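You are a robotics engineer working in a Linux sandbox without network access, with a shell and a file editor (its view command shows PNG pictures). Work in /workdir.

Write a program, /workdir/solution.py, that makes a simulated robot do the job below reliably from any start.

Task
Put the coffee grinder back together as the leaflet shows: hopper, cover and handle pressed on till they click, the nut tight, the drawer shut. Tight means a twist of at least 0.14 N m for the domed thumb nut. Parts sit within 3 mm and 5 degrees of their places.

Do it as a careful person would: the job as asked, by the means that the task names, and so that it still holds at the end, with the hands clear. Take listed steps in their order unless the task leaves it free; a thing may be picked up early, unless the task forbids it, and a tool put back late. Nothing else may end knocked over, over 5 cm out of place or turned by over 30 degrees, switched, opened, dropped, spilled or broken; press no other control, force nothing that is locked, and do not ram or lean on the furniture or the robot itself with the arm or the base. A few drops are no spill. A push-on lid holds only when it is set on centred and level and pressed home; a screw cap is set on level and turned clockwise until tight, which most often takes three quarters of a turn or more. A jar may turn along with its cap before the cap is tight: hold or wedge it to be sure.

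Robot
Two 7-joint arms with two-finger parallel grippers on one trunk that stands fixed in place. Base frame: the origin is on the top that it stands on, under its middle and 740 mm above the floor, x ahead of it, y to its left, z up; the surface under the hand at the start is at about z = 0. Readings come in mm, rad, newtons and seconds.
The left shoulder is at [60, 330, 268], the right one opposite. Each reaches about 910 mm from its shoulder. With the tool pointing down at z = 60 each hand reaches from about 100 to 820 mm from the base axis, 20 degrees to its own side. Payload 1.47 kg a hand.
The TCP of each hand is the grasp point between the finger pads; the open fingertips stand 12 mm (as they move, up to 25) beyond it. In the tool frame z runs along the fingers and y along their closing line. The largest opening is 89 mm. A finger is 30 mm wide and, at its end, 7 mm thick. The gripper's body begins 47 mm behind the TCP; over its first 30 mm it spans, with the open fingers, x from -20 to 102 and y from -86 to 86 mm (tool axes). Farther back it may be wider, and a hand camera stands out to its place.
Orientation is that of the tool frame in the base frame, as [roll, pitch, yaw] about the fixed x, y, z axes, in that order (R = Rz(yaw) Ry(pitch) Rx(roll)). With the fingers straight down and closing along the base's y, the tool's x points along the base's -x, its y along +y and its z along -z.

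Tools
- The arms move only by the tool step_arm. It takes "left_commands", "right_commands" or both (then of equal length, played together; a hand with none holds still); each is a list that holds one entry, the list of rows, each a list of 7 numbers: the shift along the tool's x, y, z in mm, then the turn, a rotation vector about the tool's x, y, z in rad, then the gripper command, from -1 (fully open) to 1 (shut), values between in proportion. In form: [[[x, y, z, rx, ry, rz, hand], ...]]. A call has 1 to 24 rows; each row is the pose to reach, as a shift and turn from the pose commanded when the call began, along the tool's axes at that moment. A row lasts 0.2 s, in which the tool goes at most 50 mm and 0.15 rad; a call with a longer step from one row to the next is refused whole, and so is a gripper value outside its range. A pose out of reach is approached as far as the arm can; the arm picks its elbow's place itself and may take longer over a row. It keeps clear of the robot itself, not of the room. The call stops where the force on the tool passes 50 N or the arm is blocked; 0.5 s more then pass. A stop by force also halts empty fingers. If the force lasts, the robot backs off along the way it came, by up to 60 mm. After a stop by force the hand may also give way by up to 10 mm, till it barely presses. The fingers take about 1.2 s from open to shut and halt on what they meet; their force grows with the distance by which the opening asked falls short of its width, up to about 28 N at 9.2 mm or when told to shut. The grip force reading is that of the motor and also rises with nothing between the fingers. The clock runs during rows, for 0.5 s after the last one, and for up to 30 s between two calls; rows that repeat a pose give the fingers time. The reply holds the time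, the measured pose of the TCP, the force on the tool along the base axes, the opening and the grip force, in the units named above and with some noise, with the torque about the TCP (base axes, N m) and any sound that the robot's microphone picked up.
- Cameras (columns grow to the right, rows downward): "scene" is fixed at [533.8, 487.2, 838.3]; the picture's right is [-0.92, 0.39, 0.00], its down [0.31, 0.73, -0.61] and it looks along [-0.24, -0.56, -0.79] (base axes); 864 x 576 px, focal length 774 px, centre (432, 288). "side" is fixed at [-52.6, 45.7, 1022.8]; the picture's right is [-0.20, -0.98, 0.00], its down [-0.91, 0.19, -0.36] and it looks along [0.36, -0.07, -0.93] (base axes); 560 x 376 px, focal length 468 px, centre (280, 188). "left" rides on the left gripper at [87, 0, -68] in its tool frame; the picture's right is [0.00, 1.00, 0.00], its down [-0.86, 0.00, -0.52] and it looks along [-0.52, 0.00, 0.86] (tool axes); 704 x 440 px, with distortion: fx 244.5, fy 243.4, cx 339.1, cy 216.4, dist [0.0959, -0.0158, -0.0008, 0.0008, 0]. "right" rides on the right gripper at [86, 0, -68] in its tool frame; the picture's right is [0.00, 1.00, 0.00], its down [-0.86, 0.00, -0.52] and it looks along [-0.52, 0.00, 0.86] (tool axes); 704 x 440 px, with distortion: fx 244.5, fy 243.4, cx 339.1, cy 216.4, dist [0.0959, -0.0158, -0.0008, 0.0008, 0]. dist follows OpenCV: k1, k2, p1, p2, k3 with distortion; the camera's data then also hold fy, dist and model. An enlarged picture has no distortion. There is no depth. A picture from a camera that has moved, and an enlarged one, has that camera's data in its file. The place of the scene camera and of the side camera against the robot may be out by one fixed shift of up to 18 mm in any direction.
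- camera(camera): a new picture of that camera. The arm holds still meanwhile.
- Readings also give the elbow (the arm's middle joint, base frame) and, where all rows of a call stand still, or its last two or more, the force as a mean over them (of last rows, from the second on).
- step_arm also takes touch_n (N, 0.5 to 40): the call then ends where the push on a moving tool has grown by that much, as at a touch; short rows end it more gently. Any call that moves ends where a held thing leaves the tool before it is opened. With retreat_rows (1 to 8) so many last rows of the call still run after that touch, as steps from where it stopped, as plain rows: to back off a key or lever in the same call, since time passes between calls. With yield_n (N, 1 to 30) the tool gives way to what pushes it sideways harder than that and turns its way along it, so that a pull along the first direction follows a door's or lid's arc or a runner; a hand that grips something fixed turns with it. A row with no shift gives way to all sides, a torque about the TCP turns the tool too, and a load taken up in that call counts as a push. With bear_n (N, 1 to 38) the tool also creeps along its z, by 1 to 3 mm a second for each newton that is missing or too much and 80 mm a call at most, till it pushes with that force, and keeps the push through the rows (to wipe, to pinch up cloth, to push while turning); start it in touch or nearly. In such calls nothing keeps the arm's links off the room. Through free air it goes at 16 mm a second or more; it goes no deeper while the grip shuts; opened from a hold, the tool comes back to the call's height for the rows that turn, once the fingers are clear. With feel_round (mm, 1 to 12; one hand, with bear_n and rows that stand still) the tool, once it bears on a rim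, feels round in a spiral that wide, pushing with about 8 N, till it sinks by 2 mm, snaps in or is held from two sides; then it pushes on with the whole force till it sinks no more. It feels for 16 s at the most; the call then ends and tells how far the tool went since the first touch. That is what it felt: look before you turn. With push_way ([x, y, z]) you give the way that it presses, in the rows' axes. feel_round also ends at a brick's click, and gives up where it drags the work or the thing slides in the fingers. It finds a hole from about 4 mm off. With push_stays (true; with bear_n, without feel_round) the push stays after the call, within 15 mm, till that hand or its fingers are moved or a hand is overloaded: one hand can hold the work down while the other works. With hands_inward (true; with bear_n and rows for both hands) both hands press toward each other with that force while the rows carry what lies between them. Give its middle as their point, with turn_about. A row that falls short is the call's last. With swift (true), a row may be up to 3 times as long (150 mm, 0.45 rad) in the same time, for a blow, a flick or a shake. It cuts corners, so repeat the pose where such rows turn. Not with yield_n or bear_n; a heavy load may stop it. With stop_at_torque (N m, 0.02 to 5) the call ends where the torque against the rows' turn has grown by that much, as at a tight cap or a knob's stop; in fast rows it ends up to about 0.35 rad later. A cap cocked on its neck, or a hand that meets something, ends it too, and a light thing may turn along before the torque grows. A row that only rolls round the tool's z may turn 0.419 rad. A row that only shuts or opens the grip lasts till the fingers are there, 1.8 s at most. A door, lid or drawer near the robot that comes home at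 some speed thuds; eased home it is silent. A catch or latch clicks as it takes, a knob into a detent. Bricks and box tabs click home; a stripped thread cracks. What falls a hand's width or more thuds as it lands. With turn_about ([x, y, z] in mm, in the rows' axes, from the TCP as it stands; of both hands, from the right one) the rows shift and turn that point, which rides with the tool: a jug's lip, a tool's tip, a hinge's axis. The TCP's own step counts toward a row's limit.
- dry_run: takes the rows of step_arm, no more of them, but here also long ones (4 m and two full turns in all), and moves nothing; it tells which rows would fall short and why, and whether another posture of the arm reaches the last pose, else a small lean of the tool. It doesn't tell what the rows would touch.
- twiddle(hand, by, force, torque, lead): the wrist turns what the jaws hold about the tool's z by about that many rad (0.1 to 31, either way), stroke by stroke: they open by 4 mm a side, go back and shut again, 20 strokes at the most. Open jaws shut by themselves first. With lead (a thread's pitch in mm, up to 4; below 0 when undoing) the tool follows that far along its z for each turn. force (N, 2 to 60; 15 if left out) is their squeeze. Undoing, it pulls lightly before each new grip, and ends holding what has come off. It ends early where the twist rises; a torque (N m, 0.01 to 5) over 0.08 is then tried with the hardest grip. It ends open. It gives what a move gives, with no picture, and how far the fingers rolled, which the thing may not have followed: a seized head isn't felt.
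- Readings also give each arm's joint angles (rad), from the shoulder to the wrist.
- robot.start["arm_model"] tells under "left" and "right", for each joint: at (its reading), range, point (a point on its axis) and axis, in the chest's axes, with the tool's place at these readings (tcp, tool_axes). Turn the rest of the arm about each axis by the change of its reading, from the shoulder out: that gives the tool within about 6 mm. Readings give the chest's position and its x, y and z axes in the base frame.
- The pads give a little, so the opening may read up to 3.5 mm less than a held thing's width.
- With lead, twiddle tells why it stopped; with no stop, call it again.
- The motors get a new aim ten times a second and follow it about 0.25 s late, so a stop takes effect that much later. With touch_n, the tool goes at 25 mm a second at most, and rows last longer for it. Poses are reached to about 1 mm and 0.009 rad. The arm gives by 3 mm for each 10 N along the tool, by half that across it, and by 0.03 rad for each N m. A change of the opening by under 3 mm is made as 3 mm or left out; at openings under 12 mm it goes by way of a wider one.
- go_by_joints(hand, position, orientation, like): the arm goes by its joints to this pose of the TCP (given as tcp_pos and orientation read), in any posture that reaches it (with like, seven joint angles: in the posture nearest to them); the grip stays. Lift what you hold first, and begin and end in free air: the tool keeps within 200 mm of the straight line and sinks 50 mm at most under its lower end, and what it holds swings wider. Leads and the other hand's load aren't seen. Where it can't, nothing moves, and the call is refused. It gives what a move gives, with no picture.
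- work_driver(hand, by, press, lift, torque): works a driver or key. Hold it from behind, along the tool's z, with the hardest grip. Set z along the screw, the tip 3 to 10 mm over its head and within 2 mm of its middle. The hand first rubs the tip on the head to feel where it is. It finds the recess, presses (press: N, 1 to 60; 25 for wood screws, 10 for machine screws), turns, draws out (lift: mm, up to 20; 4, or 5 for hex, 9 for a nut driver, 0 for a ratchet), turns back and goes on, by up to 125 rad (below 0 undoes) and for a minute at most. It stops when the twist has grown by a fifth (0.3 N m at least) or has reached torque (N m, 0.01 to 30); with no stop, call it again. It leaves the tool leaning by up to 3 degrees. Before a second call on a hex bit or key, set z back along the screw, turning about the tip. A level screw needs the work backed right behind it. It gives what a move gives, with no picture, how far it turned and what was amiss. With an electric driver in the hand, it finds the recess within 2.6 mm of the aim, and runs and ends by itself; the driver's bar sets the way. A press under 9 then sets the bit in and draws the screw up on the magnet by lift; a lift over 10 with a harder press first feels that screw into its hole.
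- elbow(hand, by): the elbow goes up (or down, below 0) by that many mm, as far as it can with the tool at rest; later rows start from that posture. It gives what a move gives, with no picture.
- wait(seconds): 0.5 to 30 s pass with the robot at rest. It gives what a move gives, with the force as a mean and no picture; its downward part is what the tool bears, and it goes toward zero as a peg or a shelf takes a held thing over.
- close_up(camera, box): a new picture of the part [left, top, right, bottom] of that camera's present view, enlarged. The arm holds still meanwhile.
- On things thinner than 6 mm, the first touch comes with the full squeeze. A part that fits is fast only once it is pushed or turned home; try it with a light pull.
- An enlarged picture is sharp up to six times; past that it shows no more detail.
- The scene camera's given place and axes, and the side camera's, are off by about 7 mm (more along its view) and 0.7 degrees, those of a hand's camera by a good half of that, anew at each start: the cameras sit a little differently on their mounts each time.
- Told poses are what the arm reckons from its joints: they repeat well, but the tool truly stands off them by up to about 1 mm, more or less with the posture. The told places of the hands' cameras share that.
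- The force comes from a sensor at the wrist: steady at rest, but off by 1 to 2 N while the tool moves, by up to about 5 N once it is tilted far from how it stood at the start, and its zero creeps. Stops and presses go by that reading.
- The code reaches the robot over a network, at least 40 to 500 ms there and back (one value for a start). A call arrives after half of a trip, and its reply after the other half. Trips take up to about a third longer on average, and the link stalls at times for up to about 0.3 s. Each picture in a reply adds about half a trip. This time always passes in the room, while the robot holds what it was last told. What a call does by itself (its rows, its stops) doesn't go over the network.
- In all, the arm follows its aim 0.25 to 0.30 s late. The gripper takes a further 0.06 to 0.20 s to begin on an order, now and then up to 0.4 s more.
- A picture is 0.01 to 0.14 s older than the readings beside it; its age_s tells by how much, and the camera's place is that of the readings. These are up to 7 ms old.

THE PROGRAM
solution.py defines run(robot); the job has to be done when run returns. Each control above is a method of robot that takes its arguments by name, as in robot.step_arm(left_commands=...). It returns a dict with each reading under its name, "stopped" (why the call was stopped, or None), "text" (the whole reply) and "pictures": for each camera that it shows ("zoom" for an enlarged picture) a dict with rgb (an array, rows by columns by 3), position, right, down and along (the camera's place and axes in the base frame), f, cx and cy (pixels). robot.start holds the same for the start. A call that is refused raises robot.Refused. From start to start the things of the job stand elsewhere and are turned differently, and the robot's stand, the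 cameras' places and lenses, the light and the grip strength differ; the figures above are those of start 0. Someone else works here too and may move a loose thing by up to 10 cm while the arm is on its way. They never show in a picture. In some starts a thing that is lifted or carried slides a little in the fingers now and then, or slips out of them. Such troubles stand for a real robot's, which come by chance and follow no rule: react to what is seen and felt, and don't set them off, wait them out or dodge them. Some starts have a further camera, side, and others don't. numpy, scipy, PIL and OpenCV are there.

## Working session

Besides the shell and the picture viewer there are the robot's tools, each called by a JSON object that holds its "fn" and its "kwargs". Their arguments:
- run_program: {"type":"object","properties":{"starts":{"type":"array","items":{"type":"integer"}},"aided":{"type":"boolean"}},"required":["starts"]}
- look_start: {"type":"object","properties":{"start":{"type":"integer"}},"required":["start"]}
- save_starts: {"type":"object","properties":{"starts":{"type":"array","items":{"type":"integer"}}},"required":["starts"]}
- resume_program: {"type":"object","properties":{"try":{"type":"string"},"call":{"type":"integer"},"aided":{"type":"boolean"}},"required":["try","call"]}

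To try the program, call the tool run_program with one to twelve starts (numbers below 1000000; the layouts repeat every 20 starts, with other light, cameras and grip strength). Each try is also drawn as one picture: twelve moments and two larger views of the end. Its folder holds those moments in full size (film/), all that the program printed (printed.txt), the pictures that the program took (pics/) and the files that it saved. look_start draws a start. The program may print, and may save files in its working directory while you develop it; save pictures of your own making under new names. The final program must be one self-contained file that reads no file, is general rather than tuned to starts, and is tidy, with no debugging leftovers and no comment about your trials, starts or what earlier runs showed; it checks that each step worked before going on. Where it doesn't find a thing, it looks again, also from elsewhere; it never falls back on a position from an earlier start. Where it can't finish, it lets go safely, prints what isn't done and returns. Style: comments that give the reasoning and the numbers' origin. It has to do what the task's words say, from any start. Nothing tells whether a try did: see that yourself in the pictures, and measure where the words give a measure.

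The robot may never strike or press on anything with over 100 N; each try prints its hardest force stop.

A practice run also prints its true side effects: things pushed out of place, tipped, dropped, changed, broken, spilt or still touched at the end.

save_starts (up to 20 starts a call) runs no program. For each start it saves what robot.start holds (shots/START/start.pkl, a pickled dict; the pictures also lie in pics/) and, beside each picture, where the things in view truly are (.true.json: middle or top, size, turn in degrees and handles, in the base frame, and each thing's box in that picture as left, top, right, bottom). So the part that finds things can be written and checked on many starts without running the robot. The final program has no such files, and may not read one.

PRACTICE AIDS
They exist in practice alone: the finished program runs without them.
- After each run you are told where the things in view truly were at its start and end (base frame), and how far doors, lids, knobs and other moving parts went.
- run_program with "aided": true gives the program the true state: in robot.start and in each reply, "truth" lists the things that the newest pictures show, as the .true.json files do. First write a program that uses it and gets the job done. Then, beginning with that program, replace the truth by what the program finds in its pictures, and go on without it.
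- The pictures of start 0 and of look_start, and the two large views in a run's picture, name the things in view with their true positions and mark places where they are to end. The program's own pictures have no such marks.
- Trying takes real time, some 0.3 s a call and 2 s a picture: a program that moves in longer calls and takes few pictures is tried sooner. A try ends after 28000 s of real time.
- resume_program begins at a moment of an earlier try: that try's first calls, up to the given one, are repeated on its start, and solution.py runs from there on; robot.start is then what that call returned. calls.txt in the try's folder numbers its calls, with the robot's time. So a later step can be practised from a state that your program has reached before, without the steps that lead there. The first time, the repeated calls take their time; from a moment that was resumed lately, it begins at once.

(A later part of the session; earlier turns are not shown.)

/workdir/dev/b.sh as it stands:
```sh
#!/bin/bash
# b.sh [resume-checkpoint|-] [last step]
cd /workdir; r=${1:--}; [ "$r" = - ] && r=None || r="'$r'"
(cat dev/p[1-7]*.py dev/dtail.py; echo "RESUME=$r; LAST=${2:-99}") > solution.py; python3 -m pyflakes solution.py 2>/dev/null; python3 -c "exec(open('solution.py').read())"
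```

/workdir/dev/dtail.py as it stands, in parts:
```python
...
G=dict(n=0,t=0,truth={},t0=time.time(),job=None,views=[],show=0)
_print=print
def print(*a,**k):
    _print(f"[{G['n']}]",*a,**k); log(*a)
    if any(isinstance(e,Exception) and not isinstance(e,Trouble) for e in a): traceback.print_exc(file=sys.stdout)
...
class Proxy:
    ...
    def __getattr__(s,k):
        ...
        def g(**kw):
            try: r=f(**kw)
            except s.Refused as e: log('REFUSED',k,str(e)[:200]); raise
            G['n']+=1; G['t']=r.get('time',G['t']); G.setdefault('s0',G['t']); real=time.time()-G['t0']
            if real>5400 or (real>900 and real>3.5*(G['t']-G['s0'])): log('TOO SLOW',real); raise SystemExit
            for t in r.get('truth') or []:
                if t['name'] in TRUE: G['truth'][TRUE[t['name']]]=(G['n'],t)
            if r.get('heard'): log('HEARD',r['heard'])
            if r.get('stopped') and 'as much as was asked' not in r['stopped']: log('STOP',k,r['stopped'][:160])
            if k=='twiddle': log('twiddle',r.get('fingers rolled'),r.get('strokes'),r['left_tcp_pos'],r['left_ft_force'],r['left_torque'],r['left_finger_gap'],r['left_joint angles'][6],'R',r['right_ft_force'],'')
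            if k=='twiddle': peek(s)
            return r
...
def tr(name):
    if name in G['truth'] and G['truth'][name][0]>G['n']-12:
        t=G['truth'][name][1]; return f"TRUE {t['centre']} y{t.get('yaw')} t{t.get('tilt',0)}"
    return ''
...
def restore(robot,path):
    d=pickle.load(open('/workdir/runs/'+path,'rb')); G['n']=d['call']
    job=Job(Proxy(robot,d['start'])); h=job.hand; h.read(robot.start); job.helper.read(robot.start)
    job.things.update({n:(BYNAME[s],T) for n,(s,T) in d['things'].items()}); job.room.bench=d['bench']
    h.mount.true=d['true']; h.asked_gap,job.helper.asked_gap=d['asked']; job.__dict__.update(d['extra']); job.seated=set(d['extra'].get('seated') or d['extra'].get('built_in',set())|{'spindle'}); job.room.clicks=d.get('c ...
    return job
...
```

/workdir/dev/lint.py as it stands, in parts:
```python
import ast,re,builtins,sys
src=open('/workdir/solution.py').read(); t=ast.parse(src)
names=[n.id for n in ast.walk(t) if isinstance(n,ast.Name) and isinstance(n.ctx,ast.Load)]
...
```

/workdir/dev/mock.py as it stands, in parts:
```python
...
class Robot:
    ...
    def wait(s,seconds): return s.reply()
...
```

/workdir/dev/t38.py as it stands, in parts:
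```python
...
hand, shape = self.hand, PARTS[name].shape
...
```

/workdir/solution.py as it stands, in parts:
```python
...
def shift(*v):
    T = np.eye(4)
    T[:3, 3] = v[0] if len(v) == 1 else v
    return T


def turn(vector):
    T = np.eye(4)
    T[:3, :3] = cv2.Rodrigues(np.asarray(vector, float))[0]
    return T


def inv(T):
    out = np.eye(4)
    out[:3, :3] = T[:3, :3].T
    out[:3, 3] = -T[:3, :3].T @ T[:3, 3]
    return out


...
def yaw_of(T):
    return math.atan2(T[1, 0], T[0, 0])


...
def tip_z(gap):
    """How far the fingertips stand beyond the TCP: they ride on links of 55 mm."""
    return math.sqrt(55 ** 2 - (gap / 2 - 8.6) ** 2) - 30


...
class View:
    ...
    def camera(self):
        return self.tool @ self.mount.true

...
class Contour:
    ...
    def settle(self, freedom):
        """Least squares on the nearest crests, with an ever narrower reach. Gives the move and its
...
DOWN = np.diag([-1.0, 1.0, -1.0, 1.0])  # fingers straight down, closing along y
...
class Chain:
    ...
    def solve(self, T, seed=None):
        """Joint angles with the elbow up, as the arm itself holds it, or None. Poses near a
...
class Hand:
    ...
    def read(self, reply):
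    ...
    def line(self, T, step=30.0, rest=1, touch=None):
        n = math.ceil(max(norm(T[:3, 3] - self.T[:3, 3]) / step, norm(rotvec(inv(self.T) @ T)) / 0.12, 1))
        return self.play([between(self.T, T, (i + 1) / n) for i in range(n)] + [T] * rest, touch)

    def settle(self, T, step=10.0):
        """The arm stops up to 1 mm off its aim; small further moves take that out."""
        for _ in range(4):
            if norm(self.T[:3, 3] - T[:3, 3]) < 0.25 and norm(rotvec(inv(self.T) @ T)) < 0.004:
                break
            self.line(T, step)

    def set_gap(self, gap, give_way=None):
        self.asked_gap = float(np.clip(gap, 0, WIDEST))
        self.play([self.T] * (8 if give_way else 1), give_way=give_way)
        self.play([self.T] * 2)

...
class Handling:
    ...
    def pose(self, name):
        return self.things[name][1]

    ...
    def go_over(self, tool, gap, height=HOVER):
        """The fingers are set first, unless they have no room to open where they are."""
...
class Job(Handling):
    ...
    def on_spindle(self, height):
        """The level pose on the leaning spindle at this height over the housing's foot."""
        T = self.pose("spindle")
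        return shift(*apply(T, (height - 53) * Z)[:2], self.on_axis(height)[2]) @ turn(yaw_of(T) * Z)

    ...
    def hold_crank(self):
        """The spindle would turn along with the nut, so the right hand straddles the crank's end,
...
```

{"fn": "run_program", "kwargs": {"starts": [100,101,102,103,104,105]}}

```text
start 100: the program ran to its end; ended at 1771 s after 926 calls; force stops 0; side effects: none; picture: runs/061_start100/film.png
truly, at the start (base frame, mm): grounds drawer middle [342.0, -329.0, 19.0], turned 88.0 degrees; burr ring middle [486.0, 87.0, 26.0], turned -170.0 degrees; burr spindle middle [475.0, -180.0, 86.0], turned -90.0 degrees; knurled collar middle [475.0, -250.0, 20.0], turned -90.0 degrees; fibre washer middle [415.0, -250.0, 20.0], turned -90.0 degrees; grinder crank middle [430.0, -324.0, 18.0], turned -95.0 degrees; bean hopper middle [217.0, -45.0, 32.0], turned 67.0 degrees; hopper cover middle [318.0, 223.0, 20.0], turned -85.0 degrees; domed thumb nut middle [402.0, -197.0, 20.0], turned -85.0 degrees; crank handle middle [507.0, 165.0, 27.0], turned -77.0 degrees; blue hand towel middle [208.0, -487.0, 585.0], its own corners [[335.0, -486.0, 433.0], [98.0, -479.0, 444.0], [73.0, -490.0, 456.0], [343.0, -497.0, 461.0]], 6% lying open; grinder housing middle [420.0, -55.0, 58.0], turned -90.0 degrees; coffee grinder work board middle [365.0, -55.0, 21.0], turned -90.0 degrees; coffee grinder leaflet middle [636.0, -199.0, 133.0], turned -89.0 degrees
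truly, at the end (base frame, mm): grounds drawer middle [404.0, -56.0, 39.0], turned -90.0 degrees; burr ring middle [421.0, -55.0, 99.0], turned -169.0 degrees; burr spindle middle [421.0, -55.0, 139.0], turned -105.0 degrees; knurled collar middle [421.0, -55.0, 182.0], turned -62.0 degrees; fibre washer middle [421.0, -55.0, 189.0], turned -75.0 degrees; grinder crank middle [422.0, -93.0, 202.0], turned -90.0 degrees; bean hopper middle [421.0, -55.0, 127.0], turned 96.0 degrees; hopper cover middle [421.0, -55.0, 160.0], turned -127.0 degrees; domed thumb nut middle [422.0, -56.0, 214.0], turned 57.0 degrees; crank handle middle [422.0, -132.0, 215.0], turned -78.0 degrees; blue hand towel middle [208.0, -487.0, 585.0], its own corners [[335.0, -486.0, 433.0], [98.0, -479.0, 444.0], [73.0, -490.0, 456.0], [343.0, -497.0, 461.0]], 6% lying open; grinder housing middle [421.0, -55.0, 58.0], turned -90.0 degrees; coffee grinder work board middle [365.0, -55.0, 21.0], turned -90.0 degrees
Done: finding the grinder
Done: drawer
Done: burr ring
Done: spindle
Done: hopper
Done: cover
Done: collar
Done: washer
Done: crank
Done: nut
Done: handle
Done: last check

start 101: the program ran to its end; ended at 1730 s after 957 calls; force stops 0; side effects: none; picture: runs/061_start101/film.png
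truly, at the start (base frame, mm): grounds drawer middle [208.0, -316.0, 29.0], turned 177.0 degrees; burr spindle middle [425.0, -230.0, 86.0], turned -90.0 degrees; knurled collar middle [425.0, -300.0, 20.0], turned -90.0 degrees; fibre washer middle [365.0, -300.0, 20.0], turned -90.0 degrees; grinder crank middle [350.0, -332.0, 24.0], turned 124.0 degrees; bean hopper middle [202.0, -128.0, 32.0], turned -155.0 degrees; hopper cover middle [293.0, 65.0, 29.0], turned -90.0 degrees; domed thumb nut middle [432.0, -389.0, 10.0], turned 73.0 degrees; crank handle middle [175.0, 7.0, 27.0], turned 109.0 degrees; grinder housing middle [370.0, -105.0, 58.0], turned -90.0 degrees; blue hand towel middle [158.0, -538.0, 585.0], its own corners [[285.0, -536.0, 433.0], [46.0, -545.0, 441.0], [21.0, -548.0, 455.0], [293.0, -546.0, 461.0]], 6% lying open; coffee grinder leaflet middle [588.0, -262.0, 133.0], turned -91.0 degrees; coffee grinder work board middle [315.0, -105.0, 21.0], turned -90.0 degrees
truly, at the end (base frame, mm): grounds drawer middle [354.0, -106.0, 39.0], turned -90.0 degrees; burr spindle middle [371.0, -106.0, 139.0], turned -105.0 degrees; knurled collar middle [371.0, -106.0, 182.0], turned -75.0 degrees; fibre washer middle [371.0, -106.0, 189.0], turned -55.0 degrees; grinder crank middle [371.0, -144.0, 202.0], turned -90.0 degrees; bean hopper middle [371.0, -106.0, 127.0], turned -67.0 degrees; hopper cover middle [371.0, -106.0, 160.0], turned -106.0 degrees; domed thumb nut middle [371.0, -107.0, 214.0], turned 74.0 degrees; crank handle middle [370.0, -183.0, 215.0], turned 94.0 degrees; grinder housing middle [371.0, -106.0, 58.0], turned -90.0 degrees; coffee grinder work board middle [315.0, -105.0, 21.0], turned -90.0 degrees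; blue hand towel middle [158.0, -537.0, 585.0], its own corners [[285.0, -536.0, 433.0], [46.0, -531.0, 439.0], [22.0, -543.0, 455.0], [293.0, -546.0, 461.0]], 6% lying open
Done: finding the grinder
Done: drawer
Trying again: it slipped out of the fingers
Done: burr ring
Done: spindle
Done: hopper
Done: cover
Done: collar
Done: washer
Done: crank
Done: nut
Done: handle
Done: last check

start 102: the program ran to its end; ended at 2052 s after 1051 calls; force stops 0; side effects: none; picture: runs/061_start102/film.png
truly, at the start (base frame, mm): grounds drawer middle [233.0, -240.0, 29.0], turned -43.0 degrees; burr ring middle [261.0, -55.0, 26.0], turned -142.0 degrees; burr spindle middle [475.0, -180.0, 86.0], turned -90.0 degrees; knurled collar middle [475.0, -250.0, 20.0], turned -90.0 degrees; fibre washer middle [415.0, -250.0, 20.0], turned -90.0 degrees; grinder crank middle [435.0, -307.0, 9.0], turned -5.0 degrees; bean hopper middle [522.0, 196.0, 27.0], turned 158.0 degrees; hopper cover middle [343.0, 115.0, 29.0], turned -90.0 degrees; domed thumb nut middle [420.0, -180.0, 20.0], turned -90.0 degrees; crank handle middle [262.0, 36.0, 27.0], turned 101.0 degrees; grinder housing middle [420.0, -55.0, 58.0], turned -90.0 degrees; coffee grinder leaflet middle [633.0, -193.0, 133.0], turned -90.0 degrees; coffee grinder work board middle [365.0, -55.0, 21.0], turned -90.0 degrees
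truly, at the end (base frame, mm): grounds drawer middle [403.0, -56.0, 39.0], turned -90.0 degrees; burr ring middle [420.0, -56.0, 99.0], turned -141.0 degrees; burr spindle middle [420.0, -56.0, 139.0], turned -105.0 degrees; knurled collar middle [420.0, -56.0, 182.0], turned -59.0 degrees; fibre washer middle [420.0, -56.0, 189.0], turned -73.0 degrees; grinder crank middle [420.0, -94.0, 202.0], turned -90.0 degrees; bean hopper middle [420.0, -56.0, 127.0], turned 159.0 degrees; hopper cover middle [420.0, -56.0, 160.0], turned -44.0 degrees; domed thumb nut middle [420.0, -57.0, 214.0], turned 52.0 degrees; crank handle middle [420.0, -133.0, 215.0], turned 102.0 degrees; grinder housing middle [420.0, -56.0, 58.0], turned -90.0 degrees; coffee grinder work board middle [365.0, -55.0, 21.0], turned -90.0 degrees
Done: finding the grinder
Done: drawer
Trying again: it slipped out of the fingers
Done: burr ring
Done: spindle
Done: hopper
Done: cover
Done: collar
Done: washer
Trying again: it slipped out of the fingers
Done: crank
Done: nut
Done: handle
Done: last check

start 103: the program ran to its end; ended at 1534 s after 857 calls; force stops 0; side effects: none; picture: runs/061_start103/film.png
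truly, at the start (base frame, mm): grounds drawer middle [241.0, -196.0, 29.0], turned -175.0 degrees; burr ring middle [326.0, 165.0, 26.0], turned 12.0 degrees; burr spindle middle [475.0, -180.0, 86.0], turned -90.0 degrees; knurled collar middle [475.0, -250.0, 20.0], turned -90.0 degrees; fibre washer middle [415.0, -250.0, 20.0], turned -90.0 degrees; grinder crank middle [393.0, -208.0, 27.0], turned -38.0 degrees; bean hopper middle [233.0, 74.0, 32.0], turned 90.0 degrees; hopper cover middle [276.0, -43.0, 29.0], turned -88.0 degrees; domed thumb nut middle [426.0, -339.0, 10.0], turned 94.0 degrees; crank handle middle [360.0, 230.0, 17.0], turned -49.0 degrees; grinder housing middle [420.0, -55.0, 58.0], turned -90.0 degrees; coffee grinder work board middle [365.0, -55.0, 21.0], turned -90.0 degrees; coffee grinder leaflet middle [630.0, -220.0, 133.0], turned -90.0 degrees
truly, at the end (base frame, mm): grounds drawer middle [404.0, -56.0, 39.0], turned -90.0 degrees; burr ring middle [421.0, -55.0, 99.0], turned -3.0 degrees; burr spindle middle [421.0, -55.0, 139.0], turned -104.0 degrees; knurled collar middle [421.0, -55.0, 182.0], turned -72.0 degrees; fibre washer middle [421.0, -55.0, 189.0], turned -42.0 degrees; grinder crank middle [422.0, -93.0, 202.0], turned -89.0 degrees; bean hopper middle [421.0, -55.0, 127.0], turned 78.0 degrees; hopper cover middle [421.0, -55.0, 160.0], turned -73.0 degrees; domed thumb nut middle [421.0, -56.0, 214.0], turned -124.0 degrees; crank handle middle [422.0, -132.0, 215.0], turned -126.0 degrees; grinder housing middle [421.0, -55.0, 58.0], turned -90.0 degrees; coffee grinder work board middle [365.0, -55.0, 21.0], turned -90.0 degrees
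Done: finding the grinder
Done: drawer
Done: burr ring
Done: spindle
Done: hopper
Done: cover
Done: collar
Done: washer
Done: crank
Done: nut
Done: handle
Done: last check

start 104: the program ran to its end; ended at 1719 s after 934 calls; force stops 0; side effects: none; picture: runs/061_start104/film.png
truly, at the start (base frame, mm): grounds drawer middle [231.0, -147.0, 29.0], turned -122.0 degrees; burr ring middle [248.0, 41.0, 26.0], turned -17.0 degrees; burr spindle middle [475.0, -280.0, 86.0], turned -90.0 degrees; knurled collar middle [475.0, -350.0, 20.0], turned -90.0 degrees; fibre washer middle [415.0, -350.0, 20.0], turned -90.0 degrees; grinder crank middle [453.0, -439.0, 12.0], turned -170.0 degrees; bean hopper middle [518.0, 97.0, 27.0], turned 125.0 degrees; hopper cover middle [343.0, 15.0, 29.0], turned -90.0 degrees; domed thumb nut middle [378.0, -244.0, 20.0], turned -83.0 degrees; crank handle middle [413.0, 92.0, 17.0], turned 12.0 degrees; grinder housing middle [420.0, -155.0, 58.0], turned -90.0 degrees; blue hand towel middle [208.0, -587.0, 585.0], its own corners [[335.0, -586.0, 433.0], [98.0, -579.0, 444.0], [73.0, -590.0, 456.0], [343.0, -597.0, 461.0]], 6% lying open; coffee grinder work board middle [365.0, -155.0, 21.0], turned -90.0 degrees; coffee grinder leaflet middle [630.0, -320.0, 133.0], turned -90.0 degrees
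truly, at the end (base frame, mm): grounds drawer middle [404.0, -156.0, 39.0], turned -90.0 degrees; burr ring middle [421.0, -156.0, 99.0], turned -32.0 degrees; burr spindle middle [422.0, -156.0, 139.0], turned -105.0 degrees; knurled collar middle [421.0, -155.0, 182.0], turned -120.0 degrees; fibre washer middle [422.0, -156.0, 189.0], turned -121.0 degrees; grinder crank middle [421.0, -193.0, 202.0], turned -90.0 degrees; bean hopper middle [421.0, -155.0, 127.0], turned 78.0 degrees; hopper cover middle [421.0, -155.0, 160.0], turned -106.0 degrees; domed thumb nut middle [422.0, -156.0, 214.0], turned -138.0 degrees; crank handle middle [421.0, -232.0, 215.0], turned -21.0 degrees; grinder housing middle [421.0, -155.0, 58.0], turned -90.0 degrees; coffee grinder work board middle [365.0, -155.0, 21.0], turned -90.0 degrees; blue hand towel middle [208.0, -587.0, 585.0], its own corners [[335.0, -586.0, 433.0], [98.0, -579.0, 444.0], [73.0, -590.0, 456.0], [343.0, -597.0, 461.0]], 6% lying open
Done: finding the grinder
Done: drawer
Done: burr ring
Done: spindle
Done: hopper
Done: cover
Done: collar
Done: washer
Done: crank
Done: nut
Done: handle
Done: last check

start 105: the program ran to its end; ended at 1671 s after 964 calls; force stops 0; side effects: none; picture: runs/061_start105/film.png
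truly, at the start (base frame, mm): grounds drawer middle [229.0, -83.0, 29.0], turned 94.0 degrees; burr ring middle [307.0, 210.0, 16.0], turned -54.0 degrees; burr spindle middle [475.0, -180.0, 86.0], turned -90.0 degrees; knurled collar middle [475.0, -250.0, 20.0], turned -90.0 degrees; fibre washer middle [415.0, -250.0, 20.0], turned -90.0 degrees; grinder crank middle [373.0, -245.0, 30.0], turned 43.0 degrees; bean hopper middle [486.0, 88.0, 32.0], turned 23.0 degrees; hopper cover middle [280.0, 81.0, 29.0], turned -180.0 degrees; domed thumb nut middle [429.0, -333.0, 10.0], turned -153.0 degrees; crank handle middle [424.0, 217.0, 17.0], turned 49.0 degrees; grinder housing middle [420.0, -55.0, 58.0], turned -90.0 degrees; coffee grinder work board middle [365.0, -55.0, 21.0], turned -90.0 degrees; blue hand towel middle [208.0, -487.0, 585.0], its own corners [[335.0, -486.0, 433.0], [98.0, -479.0, 444.0], [73.0, -490.0, 456.0], [343.0, -497.0, 461.0]], 6% lying open; coffee grinder leaflet middle [635.0, -218.0, 133.0], turned -91.0 degrees
truly, at the end (base frame, mm): grounds drawer middle [404.0, -56.0, 39.0], turned -90.0 degrees; burr ring middle [421.0, -56.0, 99.0], turned 36.0 degrees; burr spindle middle [421.0, -56.0, 139.0], turned -105.0 degrees; knurled collar middle [421.0, -56.0, 182.0], turned -46.0 degrees; fibre washer middle [421.0, -56.0, 189.0], turned -104.0 degrees; grinder crank middle [420.0, -94.0, 202.0], turned -91.0 degrees; bean hopper middle [421.0, -56.0, 127.0], turned -24.0 degrees; hopper cover middle [421.0, -56.0, 160.0], turned -150.0 degrees; domed thumb nut middle [421.0, -57.0, 214.0], turned 9.0 degrees; crank handle middle [420.0, -133.0, 215.0], turned 65.0 degrees; blue hand towel middle [208.0, -487.0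, 585.0], its own corners [[335.0, -486.0, 433.0], [98.0, -479.0, 444.0], [73.0, -490.0, 456.0], [343.0, -497.0, 461.0]], 6% lying open; grinder housing middle [421.0, -56.0, 58.0], turned -90.0 degrees; coffee grinder work board middle [365.0, -55.0, 21.0], turned -90.0 degrees
Done: finding the grinder
Done: drawer
Trying again: the ring is no longer where it was
Done: burr ring
Done: spindle
Done: hopper
Done: cover
Done: collar
Done: washer
Done: crank
Done: nut
Done: handle
Done: last check
```

View /workdir/runs/061_start101/film.png

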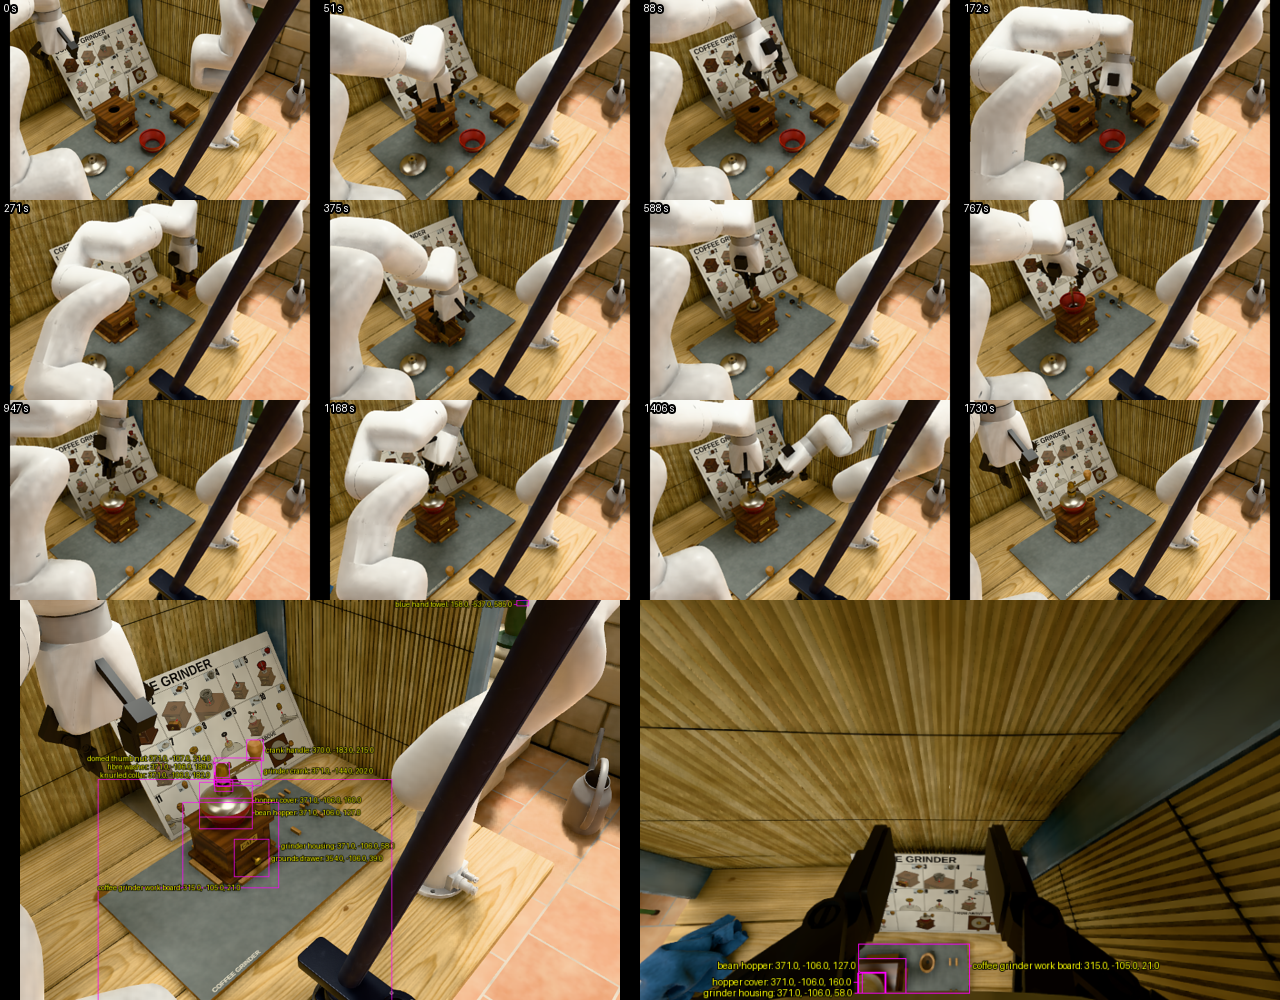

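```bash
cd /workdir; ls runs/061_start101 runs/061_start101/film; ls runs/061_start101/pics | wc -l; grep -n -i "left the tool\|thud\|heard" runs/061_start101/calls.txt | head; head -5 runs/061_start101/calls.txt | cut -c1-200; for s in 1001 57 58 59; do grep "peek" runs/060_start$s/log.txt | tail -8 | sed 's/housing.*| spindle/spindle/' | cut -c1-230; echo; done
```

```text
runs/061_start101:
calls.txt
film
film.png
pics
printed.txt
solution.py

runs/061_start101/film:
00_0s.png
01_51s.png
02_88s.png
03_172s.png
04_271s.png
05_375s.png
06_588s.png
07_767s.png
08_947s.png
09_1168s.png
10_1406s.png
11_1730s.png
408
1 2.1 s go_by_joints
2 2.2 s close_up
3 8.0 s go_by_joints
4 8.1 s close_up
5 10.3 s go_by_joints
[806 1368s]   peek spindle [372.0, -106.0, 139.0] y-101.0 t0 | crank [370.0, -143.0, 202.0] y-92.0 t1 | nut [372.0, -106.0, 216.0] y162.0 t0 | handle [175.0, 7.0, 27.0] y109.0 t0
[810 1432s]   peek spindle [372.0, -106.0, 139.0] y-101.0 t0 | crank [370.0, -143.0, 202.0] y-92.0 t0 | nut [372.0, -106.0, 214.0] y-11.0 t0 | handle [175.0, 7.0, 27.0] y109.0 t0
[816 1472s]   peek spindle [372.0, -105.0, 139.0] y-107.0 t0 | crank [371.0, -142.0, 202.0] y-92.0 t0 | nut [372.0, -105.0, 214.0] y97.0 t0 | handle [175.0, 7.0, 27.0] y109.0 t0
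[822 1489s]   peek spindle [372.0, -105.0, 139.0] y-106.0 t1 | crank [372.0, -143.0, 202.0] y-91.0 t1 | nut [372.0, -106.0, 214.0] y76.0 t1 | handle [175.0, 7.0, 27.0] y109.0 t0
[833 1503s]   peek spindle [372.0, -105.0, 139.0] y-106.0 t1 | crank [372.0, -143.0, 202.0] y-91.0 t1 | nut [372.0, -106.0, 214.0] y76.0 t1 | handle [175.0, 7.0, 27.0] y109.0 t0
[936 1678s]   peek spindle [372.0, -105.0, 139.0] y-106.0 t1 | crank [371.0, -143.0, 202.0] y-91.0 t1 | nut [372.0, -106.0, 214.0] y77.0 t1 | handle [371.0, -182.0, 215.0] y93.0 t1
[937 1678s]   peek spindle [372.0, -105.0, 139.0] y-106.0 t1 | crank [371.0, -143.0, 202.0] y-91.0 t1 | nut [372.0, -106.0, 214.0] y77.0 t1 | handle [371.0, -182.0, 215.0] y93.0 t1
[939 1680s]   peek spindle [372.0, -105.0, 139.0] y-106.0 t1 | crank [371.0, -143.0, 202.0] y-91.0 t1 | nut [372.0, -106.0, 214.0] y77.0 t1 | handle [371.0, -182.0, 215.0] y93.0 t1

[818 1526s]   peek spindle [421.0, -57.0, 139.0] y-101.0 t0 | crank [419.0, -94.0, 202.0] y-92.0 t1 | nut [421.0, -57.0, 216.0] y-10.0 t0 | handle [282.0, 234.0, 17.0] y-90.0 t0
[824 1591s]   peek spindle [420.0, -56.0, 139.0] y-101.0 t0 | crank [419.0, -93.0, 203.0] y-92.0 t0 | nut [420.0, -56.0, 214.0] y173.0 t0 | handle [282.0, 234.0, 17.0] y-90.0 t0
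[830 1633s]   peek spindle [421.0, -56.0, 139.0] y-106.0 t1 | crank [419.0, -94.0, 202.0] y-92.0 t1 | nut [421.0, -57.0, 214.0] y-81.0 t1 | handle [282.0, 234.0, 17.0] y-90.0 t0
[836 1653s]   peek spindle [421.0, -56.0, 139.0] y-105.0 t1 | crank [420.0, -94.0, 202.0] y-91.0 t1 | nut [421.0, -57.0, 214.0] y-108.0 t1 | handle [282.0, 234.0, 17.0] y-90.0 t0
[849 1672s]   peek spindle [421.0, -56.0, 139.0] y-105.0 t1 | crank [420.0, -94.0, 202.0] y-91.0 t1 | nut [421.0, -57.0, 214.0] y-108.0 t1 | handle [282.0, 234.0, 17.0] y-90.0 t0
[945 1829s]   peek spindle [421.0, -56.0, 139.0] y-104.0 t1 | crank [421.0, -94.0, 202.0] y-89.0 t1 | nut [421.0, -57.0, 214.0] y-106.0 t1 | handle [422.0, -133.0, 215.0] y-93.0 t1
[1003 1934s]   peek spindle [421.0, -56.0, 139.0] y-105.0 t1 | crank [420.0, -94.0, 202.0] y-90.0 t1 | nut [421.0, -57.0, 214.0] y-107.0 t1 | handle [420.0, -133.0, 215.0] y-95.0 t1
[1005 1936s]   peek spindle [421.0, -56.0, 139.0] y-105.0 t1 | crank [420.0, -94.0, 202.0] y-90.0 t1 | nut [421.0, -57.0, 214.0] y-107.0 t1 | handle [420.0, -133.0, 215.0] y-95.0 t1

[944 1649s]   peek spindle [421.0, -56.0, 139.0] y-101.0 t0 | crank [419.0, -93.0, 202.0] y-93.0 t1 | nut [421.0, -57.0, 216.0] y116.0 t0 | handle [414.0, 195.0, 17.0] y-42.0 t0
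[947 1710s]   peek spindle [420.0, -56.0, 139.0] y-101.0 t1 | crank [419.0, -94.0, 202.0] y-92.0 t1 | nut [420.0, -57.0, 214.0] y-58.0 t1 | handle [414.0, 195.0, 17.0] y-42.0 t0
[953 1751s]   peek spindle [421.0, -56.0, 139.0] y-107.0 t1 | crank [419.0, -94.0, 202.0] y-92.0 t1 | nut [421.0, -57.0, 214.0] y48.0 t1 | handle [414.0, 195.0, 17.0] y-42.0 t0
[956 1767s]   peek spindle [421.0, -56.0, 139.0] y-105.0 t1 | crank [421.0, -94.0, 202.0] y-90.0 t1 | nut [421.0, -57.0, 214.0] y19.0 t1 | handle [414.0, 195.0, 17.0] y-42.0 t0
[966 1781s]   peek spindle [421.0, -56.0, 139.0] y-105.0 t1 | crank [421.0, -94.0, 202.0] y-90.0 t1 | nut [421.0, -57.0, 214.0] y19.0 t1 | handle [414.0, 195.0, 17.0] y-42.0 t0
[1056 1931s]   peek spindle [420.0, -57.0, 139.0] y-104.0 t1 | crank [421.0, -94.0, 202.0] y-89.0 t1 | nut [420.0, -57.0, 214.0] y20.0 t1 | handle [421.0, -133.0, 215.0] y-74.0 t1
[1097 2003s]   peek spindle [420.0, -57.0, 139.0] y-105.0 t1 | crank [420.0, -94.0, 202.0] y-90.0 t1 | nut [420.0, -57.0, 214.0] y19.0 t1 | handle [420.0, -133.0, 215.0] y-75.0 t1
[1099 2005s]   peek spindle [420.0, -57.0, 139.0] y-105.0 t1 | crank [420.0, -94.0, 202.0] y-90.0 t1 | nut [420.0, -57.0, 214.0] y19.0 t1 | handle [420.0, -133.0, 215.0] y-75.0 t1

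[831 1482s]   peek spindle [422.0, -56.0, 139.0] y-102.0 t0 | crank [419.0, -93.0, 202.0] y-93.0 t1 | nut [422.0, -57.0, 216.0] y-111.0 t0 | handle [400.0, 85.0, 27.0] y171.0 t0
[837 1546s]   peek spindle [421.0, -56.0, 139.0] y-102.0 t1 | crank [419.0, -94.0, 202.0] y-93.0 t1 | nut [421.0, -57.0, 214.0] y76.0 t1 | handle [400.0, 84.0, 27.0] y171.0 t0
[843 1588s]   peek spindle [422.0, -56.0, 139.0] y-106.0 t1 | crank [420.0, -93.0, 202.0] y-93.0 t1 | nut [422.0, -57.0, 214.0] y-172.0 t1 | handle [400.0, 84.0, 27.0] y171.0 t0
[849 1607s]   peek spindle [421.0, -56.0, 139.0] y-105.0 t1 | crank [421.0, -94.0, 202.0] y-90.0 t1 | nut [421.0, -57.0, 214.0] y161.0 t1 | handle [400.0, 84.0, 27.0] y171.0 t0
[861 1624s]   peek spindle [421.0, -56.0, 139.0] y-105.0 t1 | crank [421.0, -94.0, 202.0] y-90.0 t1 | nut [421.0, -57.0, 214.0] y161.0 t1 | handle [400.0, 84.0, 27.0] y171.0 t0
[951 1777s]   peek spindle [421.0, -56.0, 139.0] y-105.0 t1 | crank [421.0, -94.0, 202.0] y-90.0 t1 | nut [421.0, -57.0, 214.0] y162.0 t1 | handle [421.0, -133.0, 215.0] y140.0 t1
[952 1777s]   peek spindle [421.0, -56.0, 139.0] y-105.0 t1 | crank [421.0, -94.0, 202.0] y-90.0 t1 | nut [421.0, -57.0, 214.0] y162.0 t1 | handle [421.0, -133.0, 215.0] y140.0 t1
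[954 1779s]   peek spindle [421.0, -56.0, 139.0] y-105.0 t1 | crank [421.0, -94.0, 202.0] y-90.0 t1 | nut [421.0, -57.0, 214.0] y162.0 t1 | handle [421.0, -133.0, 215.0] y140.0 t1
```

```bash
cd /workdir; python3 - <<'EOF'
import cv2,numpy as np
a=cv2.imread('runs/061_start101/film/06_588s.png'); print(a.shape)
b=cv2.imread('runs/061_start101/film/11_1730s.png')
h,w=a.shape[:2]
c=lambda im: cv2.resize(im[int(.25*h):int(.8*h),int(.25*w):int(.6*w)],None,fx=2,fy=2,interpolation=cv2.INTER_CUBIC)
cv2.imwrite('/tmp/v.png',np.hstack([c(a),c(b)]))
EOF
python3 -c "
import json;d=json.load(open('/workdir/shots/1/pics/000_scene.true.json'));print({k:v for k,v in d.items() if k!='things'});[print(t) for t in d['things'] if 'spindle' in t['name'] or 'crank' in t['name']]"
```

```text
(400, 640, 3)
{'time_s': 0.0}
{'name': 'burr spindle', 'centre': [425.0, -230.0, 86.0], 'size': [28.0, 28.0, 152.0], 'yaw': -90.0, 'tilt': 0, 'foot_top_z': [10.0, 162.0], 'box': [497, 203, 514, 243]}
{'name': 'grinder crank', 'centre': [350.0, -333.0, 24.0], 'size': [94.0, 20.0, 24.0], 'yaw': 124.0, 'tilt': 13, 'foot_top_z': [3.0, 45.0], 'box': [535, 254, 567, 278]}
{'name': 'crank handle', 'centre': [175.0, 7.0, 27.0], 'size': [29.0, 29.0, 34.0], 'yaw': 109.0, 'tilt': 0, 'foot_top_z': [10.0, 44.0], 'box': [403, 340, 417, 355]}
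```

View /tmp/v.png

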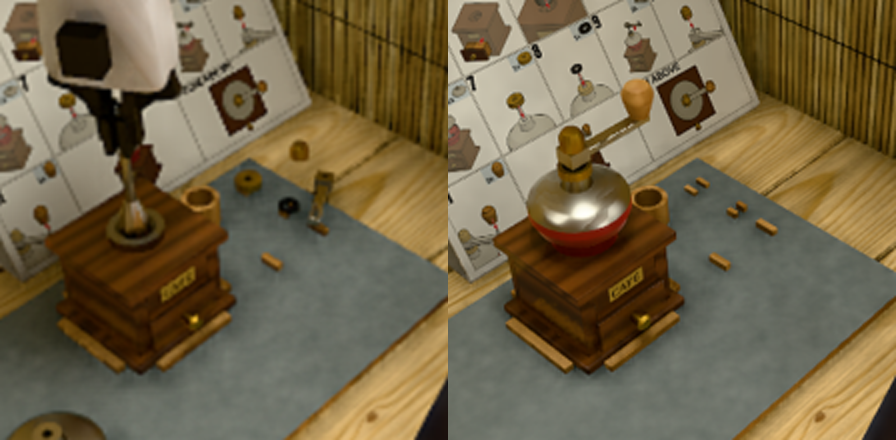

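```bash
cd /workdir; cp solution.py dev/final_v1.py; grep CHECKPOINT runs/060_start59/log.txt; dev/b.sh 060_start59/ck_9.pkl; cat >> solution.py <<'EOT'
def pk(job,tag):
    r=job.robot.wait(seconds=0.5); job.robot.camera(camera='scene')
    _print(tag,'tq',r['left_torque'],'F',r['left_ft_force'],'R',r['right_ft_force'],'yaw',round(math.degrees(yaw_of(job.hand.T)),1),' | '.join(n+' '+tr(n)[5:] for n in('spindle','crank','nut')))
def run(robot):
    job=G['job']=restore(robot,RESUME); hand=job.hand
    pk(job,'begin'); job.hold_crank(); pk(job,'held')
    nut=job.on_spindle((inv(job.pose("housing")) @ job.pose("nut"))[2, 3])
    tool = shift(nut[:3, 3] + 2.5 * Z) @ turn(-math.pi / 2 * Z) @ DOWN @ shift(0, 0, -tip_z(21.6))
    tool = next((T for T in (tool @ turn(0.2 * i * Z) for i in range(8)) if hand.chain.solve(T) is not None), tool)
    job.go_over(tool,34); hand.line(tool,4,touch=5); hand.settle(tool); pk(job,'over'); hand.set_gap(0); pk(job,'grip')
    T=hand.T
    for d in range(3,34,3):
        hand.line(T@turn(-math.radians(d)*Z)); pk(job,f'ccw {d}')
    hand.set_gap(34); pk(job,'open')
EOT
```

```text
[88 162s] CHECKPOINT 0 real 241 cpu 52
[198 362s] CHECKPOINT 1 real 480 cpu 81
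[266 484s] CHECKPOINT 2 real 618 cpu 105
[311 565s] CHECKPOINT 3 real 707 cpu 114
[391 708s] CHECKPOINT 4 real 867 cpu 123
[547 955s] CHECKPOINT 5 real 1178 cpu 136
[609 1055s] CHECKPOINT 6 real 1287 cpu 144
[675 1157s] CHECKPOINT 7 real 1410 cpu 151
[739 1260s] CHECKPOINT 8 real 1527 cpu 159
[869 1639s] CHECKPOINT 9 real 2221 cpu 172
[953 1779s] CHECKPOINT 10 real 2392 cpu 192
[957 1788s] CHECKPOINT 11 real 2400 cpu 192
```

{"fn": "resume_program", "kwargs": {"try": "060_start59", "call": 869, "aided": true}}

```text
start 59: the program ran to its end; ended at 1641 s after 1 calls; force stops 0; side effects: none; picture: runs/062_start59/film.png
truly, at the start (base frame, mm): grounds drawer middle [292.0, -242.0, 29.0], turned -124.0 degrees; burr ring middle [305.0, 77.0, 26.0], turned -173.0 degrees; burr spindle middle [475.0, -180.0, 86.0], turned -90.0 degrees; knurled collar middle [475.0, -250.0, 20.0], turned -90.0 degrees; fibre washer middle [415.0, -250.0, 20.0], turned -90.0 degrees; grinder crank middle [406.0, -278.0, 22.0], turned 112.0 degrees; bean hopper middle [506.0, 120.0, 32.0], turned -45.0 degrees; hopper cover middle [346.0, 194.0, 26.0], turned -96.0 degrees; domed thumb nut middle [474.0, -332.0, 10.0], turned 34.0 degrees; crank handle middle [235.0, -77.0, 27.0], turned 142.0 degrees; blue hand towel middle [208.0, -487.0, 585.0], its own corners [[335.0, -486.0, 433.0], [98.0, -480.0, 444.0], [72.0, -492.0, 455.0], [343.0, -496.0, 461.0]], 6% lying open; grinder housing middle [420.0, -55.0, 58.0], turned -90.0 degrees; coffee grinder work board middle [365.0, -55.0, 21.0], turned -90.0 degrees
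truly, at the end (base frame, mm): grounds drawer middle [404.0, -56.0, 39.0], turned -90.0 degrees; burr ring middle [421.0, -56.0, 99.0], turned -168.0 degrees; burr spindle middle [421.0, -56.0, 139.0], turned -105.0 degrees; knurled collar middle [421.0, -56.0, 182.0], turned -44.0 degrees; fibre washer middle [421.0, -56.0, 189.0], turned -134.0 degrees; grinder crank middle [421.0, -94.0, 202.0], turned -90.0 degrees; bean hopper middle [421.0, -56.0, 127.0], turned -91.0 degrees; hopper cover middle [421.0, -56.0, 160.0], turned -49.0 degrees; domed thumb nut middle [421.0, -57.0, 214.0], turned 161.0 degrees; crank handle middle [400.0, 84.0, 27.0], turned 171.0 degrees; grinder housing middle [421.0, -56.0, 58.0], turned -90.0 degrees; coffee grinder work board middle [365.0, -55.0, 21.0], turned -90.0 degrees; coffee grinder leaflet middle [630.0, -220.0, 133.0], turned -90.0 degrees; blue hand towel middle [208.0, -487.0, 585.0], its own corners [[335.0, -486.0, 433.0], [98.0, -480.0, 444.0], [72.0, -492.0, 455.0], [343.0, -496.0, 461.0]], 6% lying open
TOO SLOW 1892.095962047577
```

{"fn": "resume_program", "kwargs": {"try": "060_start59", "call": 869, "aided": true}}

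```text
start 59: the program ran to its end; ended at 1731 s after 74 calls; force stops 0; side effects: none; picture: runs/063_start59/film.png
truly, at the start (base frame, mm): grounds drawer middle [292.0, -242.0, 29.0], turned -124.0 degrees; burr ring middle [305.0, 77.0, 26.0], turned -173.0 degrees; burr spindle middle [475.0, -180.0, 86.0], turned -90.0 degrees; knurled collar middle [475.0, -250.0, 20.0], turned -90.0 degrees; fibre washer middle [415.0, -250.0, 20.0], turned -90.0 degrees; grinder crank middle [406.0, -278.0, 22.0], turned 112.0 degrees; bean hopper middle [506.0, 120.0, 32.0], turned -45.0 degrees; hopper cover middle [346.0, 194.0, 26.0], turned -96.0 degrees; domed thumb nut middle [474.0, -332.0, 10.0], turned 34.0 degrees; crank handle middle [235.0, -77.0, 27.0], turned 142.0 degrees; blue hand towel middle [208.0, -487.0, 585.0], its own corners [[335.0, -486.0, 433.0], [98.0, -480.0, 444.0], [72.0, -492.0, 455.0], [343.0, -496.0, 461.0]], 6% lying open; grinder housing middle [420.0, -55.0, 58.0], turned -90.0 degrees; coffee grinder work board middle [365.0, -55.0, 21.0], turned -90.0 degrees
truly, at the end (base frame, mm): grounds drawer middle [404.0, -56.0, 39.0], turned -90.0 degrees; knurled collar middle [421.0, -56.0, 182.0], turned -44.0 degrees; fibre washer middle [421.0, -56.0, 189.0], turned -134.0 degrees; grinder crank middle [422.0, -94.0, 202.0], turned -89.0 degrees; bean hopper middle [421.0, -56.0, 127.0], turned -91.0 degrees; hopper cover middle [421.0, -56.0, 160.0], turned -49.0 degrees; domed thumb nut middle [421.0, -57.0, 214.0], turned -167.0 degrees; crank handle middle [400.0, 85.0, 27.0], turned 171.0 degrees; grinder housing middle [421.0, -56.0, 58.0], turned -90.0 degrees; coffee grinder work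 board middle [365.0, -55.0, 21.0], turned -90.0 degrees; coffee grinder leaflet middle [630.0, -220.0, 133.0], turned -90.0 degrees
1.0 t1
held tq [0.02, -0.06, 0.0] F [-0.3, -0.1, -0.7] R [-0.1, -0.4, 0.4] yaw 179.9 spindle  | crank [421.0, -94.0, 202.0] y-90.0 t1 | nut [421.0, -57.0, 214.0] y161.0 t1
over tq [0.02, -0.08, -0.01] F [-0.4, -0.1, -0.9] R [-0.1, -0.2, 0.3] yaw 90.2 spindle  | crank [421.0, -94.0, 202.0] y-90.0 t1 | nut [421.0, -57.0, 214.0] y161.0 t1
grip tq [0.05, -0.08, -0.01] F [-0.4, -0.4, -0.8] R [-0.1, -0.4, 0.4] yaw 90.2 spindle  | crank [421.0, -94.0, 202.0] y-90.0 t1 | nut [421.0, -57.0, 214.0] y161.0 t1
ccw 3 tq [0.07, -0.07, -0.09] F [-1.0, 0.1, -0.8] R [0.9, -0.5, 0.8] yaw 92.8 spindle  | crank [422.0, -94.0, 202.0] y-88.0 t1 | nut [421.0, -57.0, 214.0] y164.0 t1
ccw 6 tq [0.05, -0.09, -0.08] F [-0.7, -0.1, -0.6] R [0.8, -0.7, 0.8] yaw 96.1 spindle  | crank [422.0, -94.0, 202.0] y-88.0 t1 | nut [421.0, -57.0, 214.0] y167.0 t1
ccw 9 tq [0.04, 0.03, -0.13] F [-2.4, 0.9, -0.1] R [1.3, -1.1, 0.1] yaw 99.1 spindle  | crank [422.0, -94.0, 202.0] y-89.0 t1 | nut [421.0, -57.0, 214.0] y170.0 t1
ccw 12 tq [0.04, -0.13, -0.12] F [-1.2, 0.1, -1.1] R [1.5, -0.6, 0.8] yaw 102.4 spindle  | crank [422.0, -94.0, 202.0] y-88.0 t1 | nut [421.0, -57.0, 214.0] y174.0 t1
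ccw 15 tq [0.0, -0.03, -0.12] F [-2.7, 1.2, -0.2] R [1.3, -1.3, 0.1] yaw 105.2 spindle  | crank [422.0, -94.0, 202.0] y-89.0 t1 | nut [421.0, -57.0, 214.0] y176.0 t1
ccw 18 tq [0.07, -0.04, -0.1] F [-1.7, 0.5, -0.6] R [1.4, -1.0, 0.4] yaw 108.2 spindle  | crank [422.0, -94.0, 202.0] y-89.0 t1 | nut [421.0, -57.0, 214.0] y179.0 t1
ccw 21 tq [0.02, -0.12, -0.1] F [-1.4, 0.2, -0.9] R [1.0, -0.8, 0.5] yaw 111.1 spindle  | crank [422.0, -94.0, 202.0] y-89.0 t1 | nut [421.0, -57.0, 214.0] y-178.0 t1
ccw 24 tq [0.09, -0.09, -0.09] F [-1.3, 0.1, 1.5] R [1.1, -0.8, 0.8] yaw 114.3 spindle  | crank [422.0, -94.0, 202.0] y-89.0 t1 | nut [421.0, -57.0, 214.0] y-175.0 t1
ccw 27 tq [0.05, -0.02, -0.12] F [-3.0, 0.7, -0.1] R [1.4, -1.0, 0.3] yaw 117.1 spindle  | crank [422.0, -94.0, 202.0] y-89.0 t1 | nut [421.0, -57.0, 214.0] y-172.0 t1
ccw 30 tq [0.05, -0.11, -0.08] F [-1.2, -0.1, -0.8] R [0.9, -0.9, 0.6] yaw 120.4 spindle  | crank [422.0, -94.0, 202.0] y-89.0 t1 | nut [421.0, -57.0, 214.0] y-169.0 t1
ccw 33 tq [0.03, -0.15, -0.11] F [-1.1, 0.2, 1.5] R [1.2, -0.7, 0.3] yaw 122.9 spindle  | crank [422.0, -94.0, 202.0] y-89.0 t1 | nut [421.0, -57.0, 214.0] y-166.0 t1
open tq [0.01, -0.14, 0.0] F [-0.8, 0.0, -1.0] R [0.1, -0.1, 0.3] yaw 123.4 spindle  | crank [422.0, -94.0, 202.0] y-89.0 t1 | nut [421.0, -57.0, 214.0] y-167.0 t1
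```

```bash
cd /workdir; sed -i "s/if real>5400 or (real>900 and real>3.5\*(G\['t'\]-G\['s0'\])):/if real>9000:/" solution.py dev/dtail.py; grep -n "real>" solution.py | cut -c1-120; sed -n 860,870p runs/060_start59/calls.txt
python3 - <<'EOF'
s=open('/workdir/solution.py').read()
s=s.replace("""    for d in range(3,34,3):
        hand.line(T@turn(-math.radians(d)*Z)); pk(job,f'ccw {d}')
""","""    for d in [3,6,9,12,15,18,21,24,27,30,24,18,12,6,0,-6,-12]:
        hand.line(T@turn(-math.radians(d)*Z)); pk(job,f'ccw {d}')
""").replace("""'F',r['left_ft_force'],'R',r['right_ft_force'],""","").replace("""' | '.join(n+' '+tr(n)[5:] for n in('spindle','crank','nut'))""","""' | '.join(n+' '+tr(n).split(']')[-1] for n in('spindle','crank','nut'))""")
open('/workdir/solution.py','w').write(s)
EOF
tail -16 solution.py
```

```text
2318:            if real>9000: log('TOO SLOW',real); raise SystemExit
860 1623.9 s go_by_joints
861 1624.0 s camera
862 1626.1 s go_by_joints
863 1626.3 s close_up
864 1630.3 s go_by_joints
865 1630.5 s close_up
866 1634.2 s go_by_joints
867 1637.6 s go_by_joints
868 1637.8 s close_up
869 1639.3 s wait
870 1641.3 s go_by_joints
hook(Hand,'swing_to',after=_swing)
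RESUME='060_start59/ck_9.pkl'; LAST=99
def pk(job,tag):
    r=job.robot.wait(seconds=0.5); job.robot.camera(camera='scene')
    _print(tag,'tq',r['left_torque'],'yaw',round(math.degrees(yaw_of(job.hand.T)),1),' | '.join(n+' '+tr(n).split(']')[-1] for n in('spindle','crank','nut')))
def run(robot):
    job=G['job']=restore(robot,RESUME); hand=job.hand
    pk(job,'begin'); job.hold_crank(); pk(job,'held')
    nut=job.on_spindle((inv(job.pose("housing")) @ job.pose("nut"))[2, 3])
    tool = shift(nut[:3, 3] + 2.5 * Z) @ turn(-math.pi / 2 * Z) @ DOWN @ shift(0, 0, -tip_z(21.6))
    tool = next((T for T in (tool @ turn(0.2 * i * Z) for i in range(8)) if hand.chain.solve(T) is not None), tool)
    job.go_over(tool,34); hand.line(tool,4,touch=5); hand.settle(tool); pk(job,'over'); hand.set_gap(0); pk(job,'grip')
    T=hand.T
    for d in [3,6,9,12,15,18,21,24,27,30,24,18,12,6,0,-6,-12]:
        hand.line(T@turn(-math.radians(d)*Z)); pk(job,f'ccw {d}')
    hand.set_gap(34); pk(job,'open')
```

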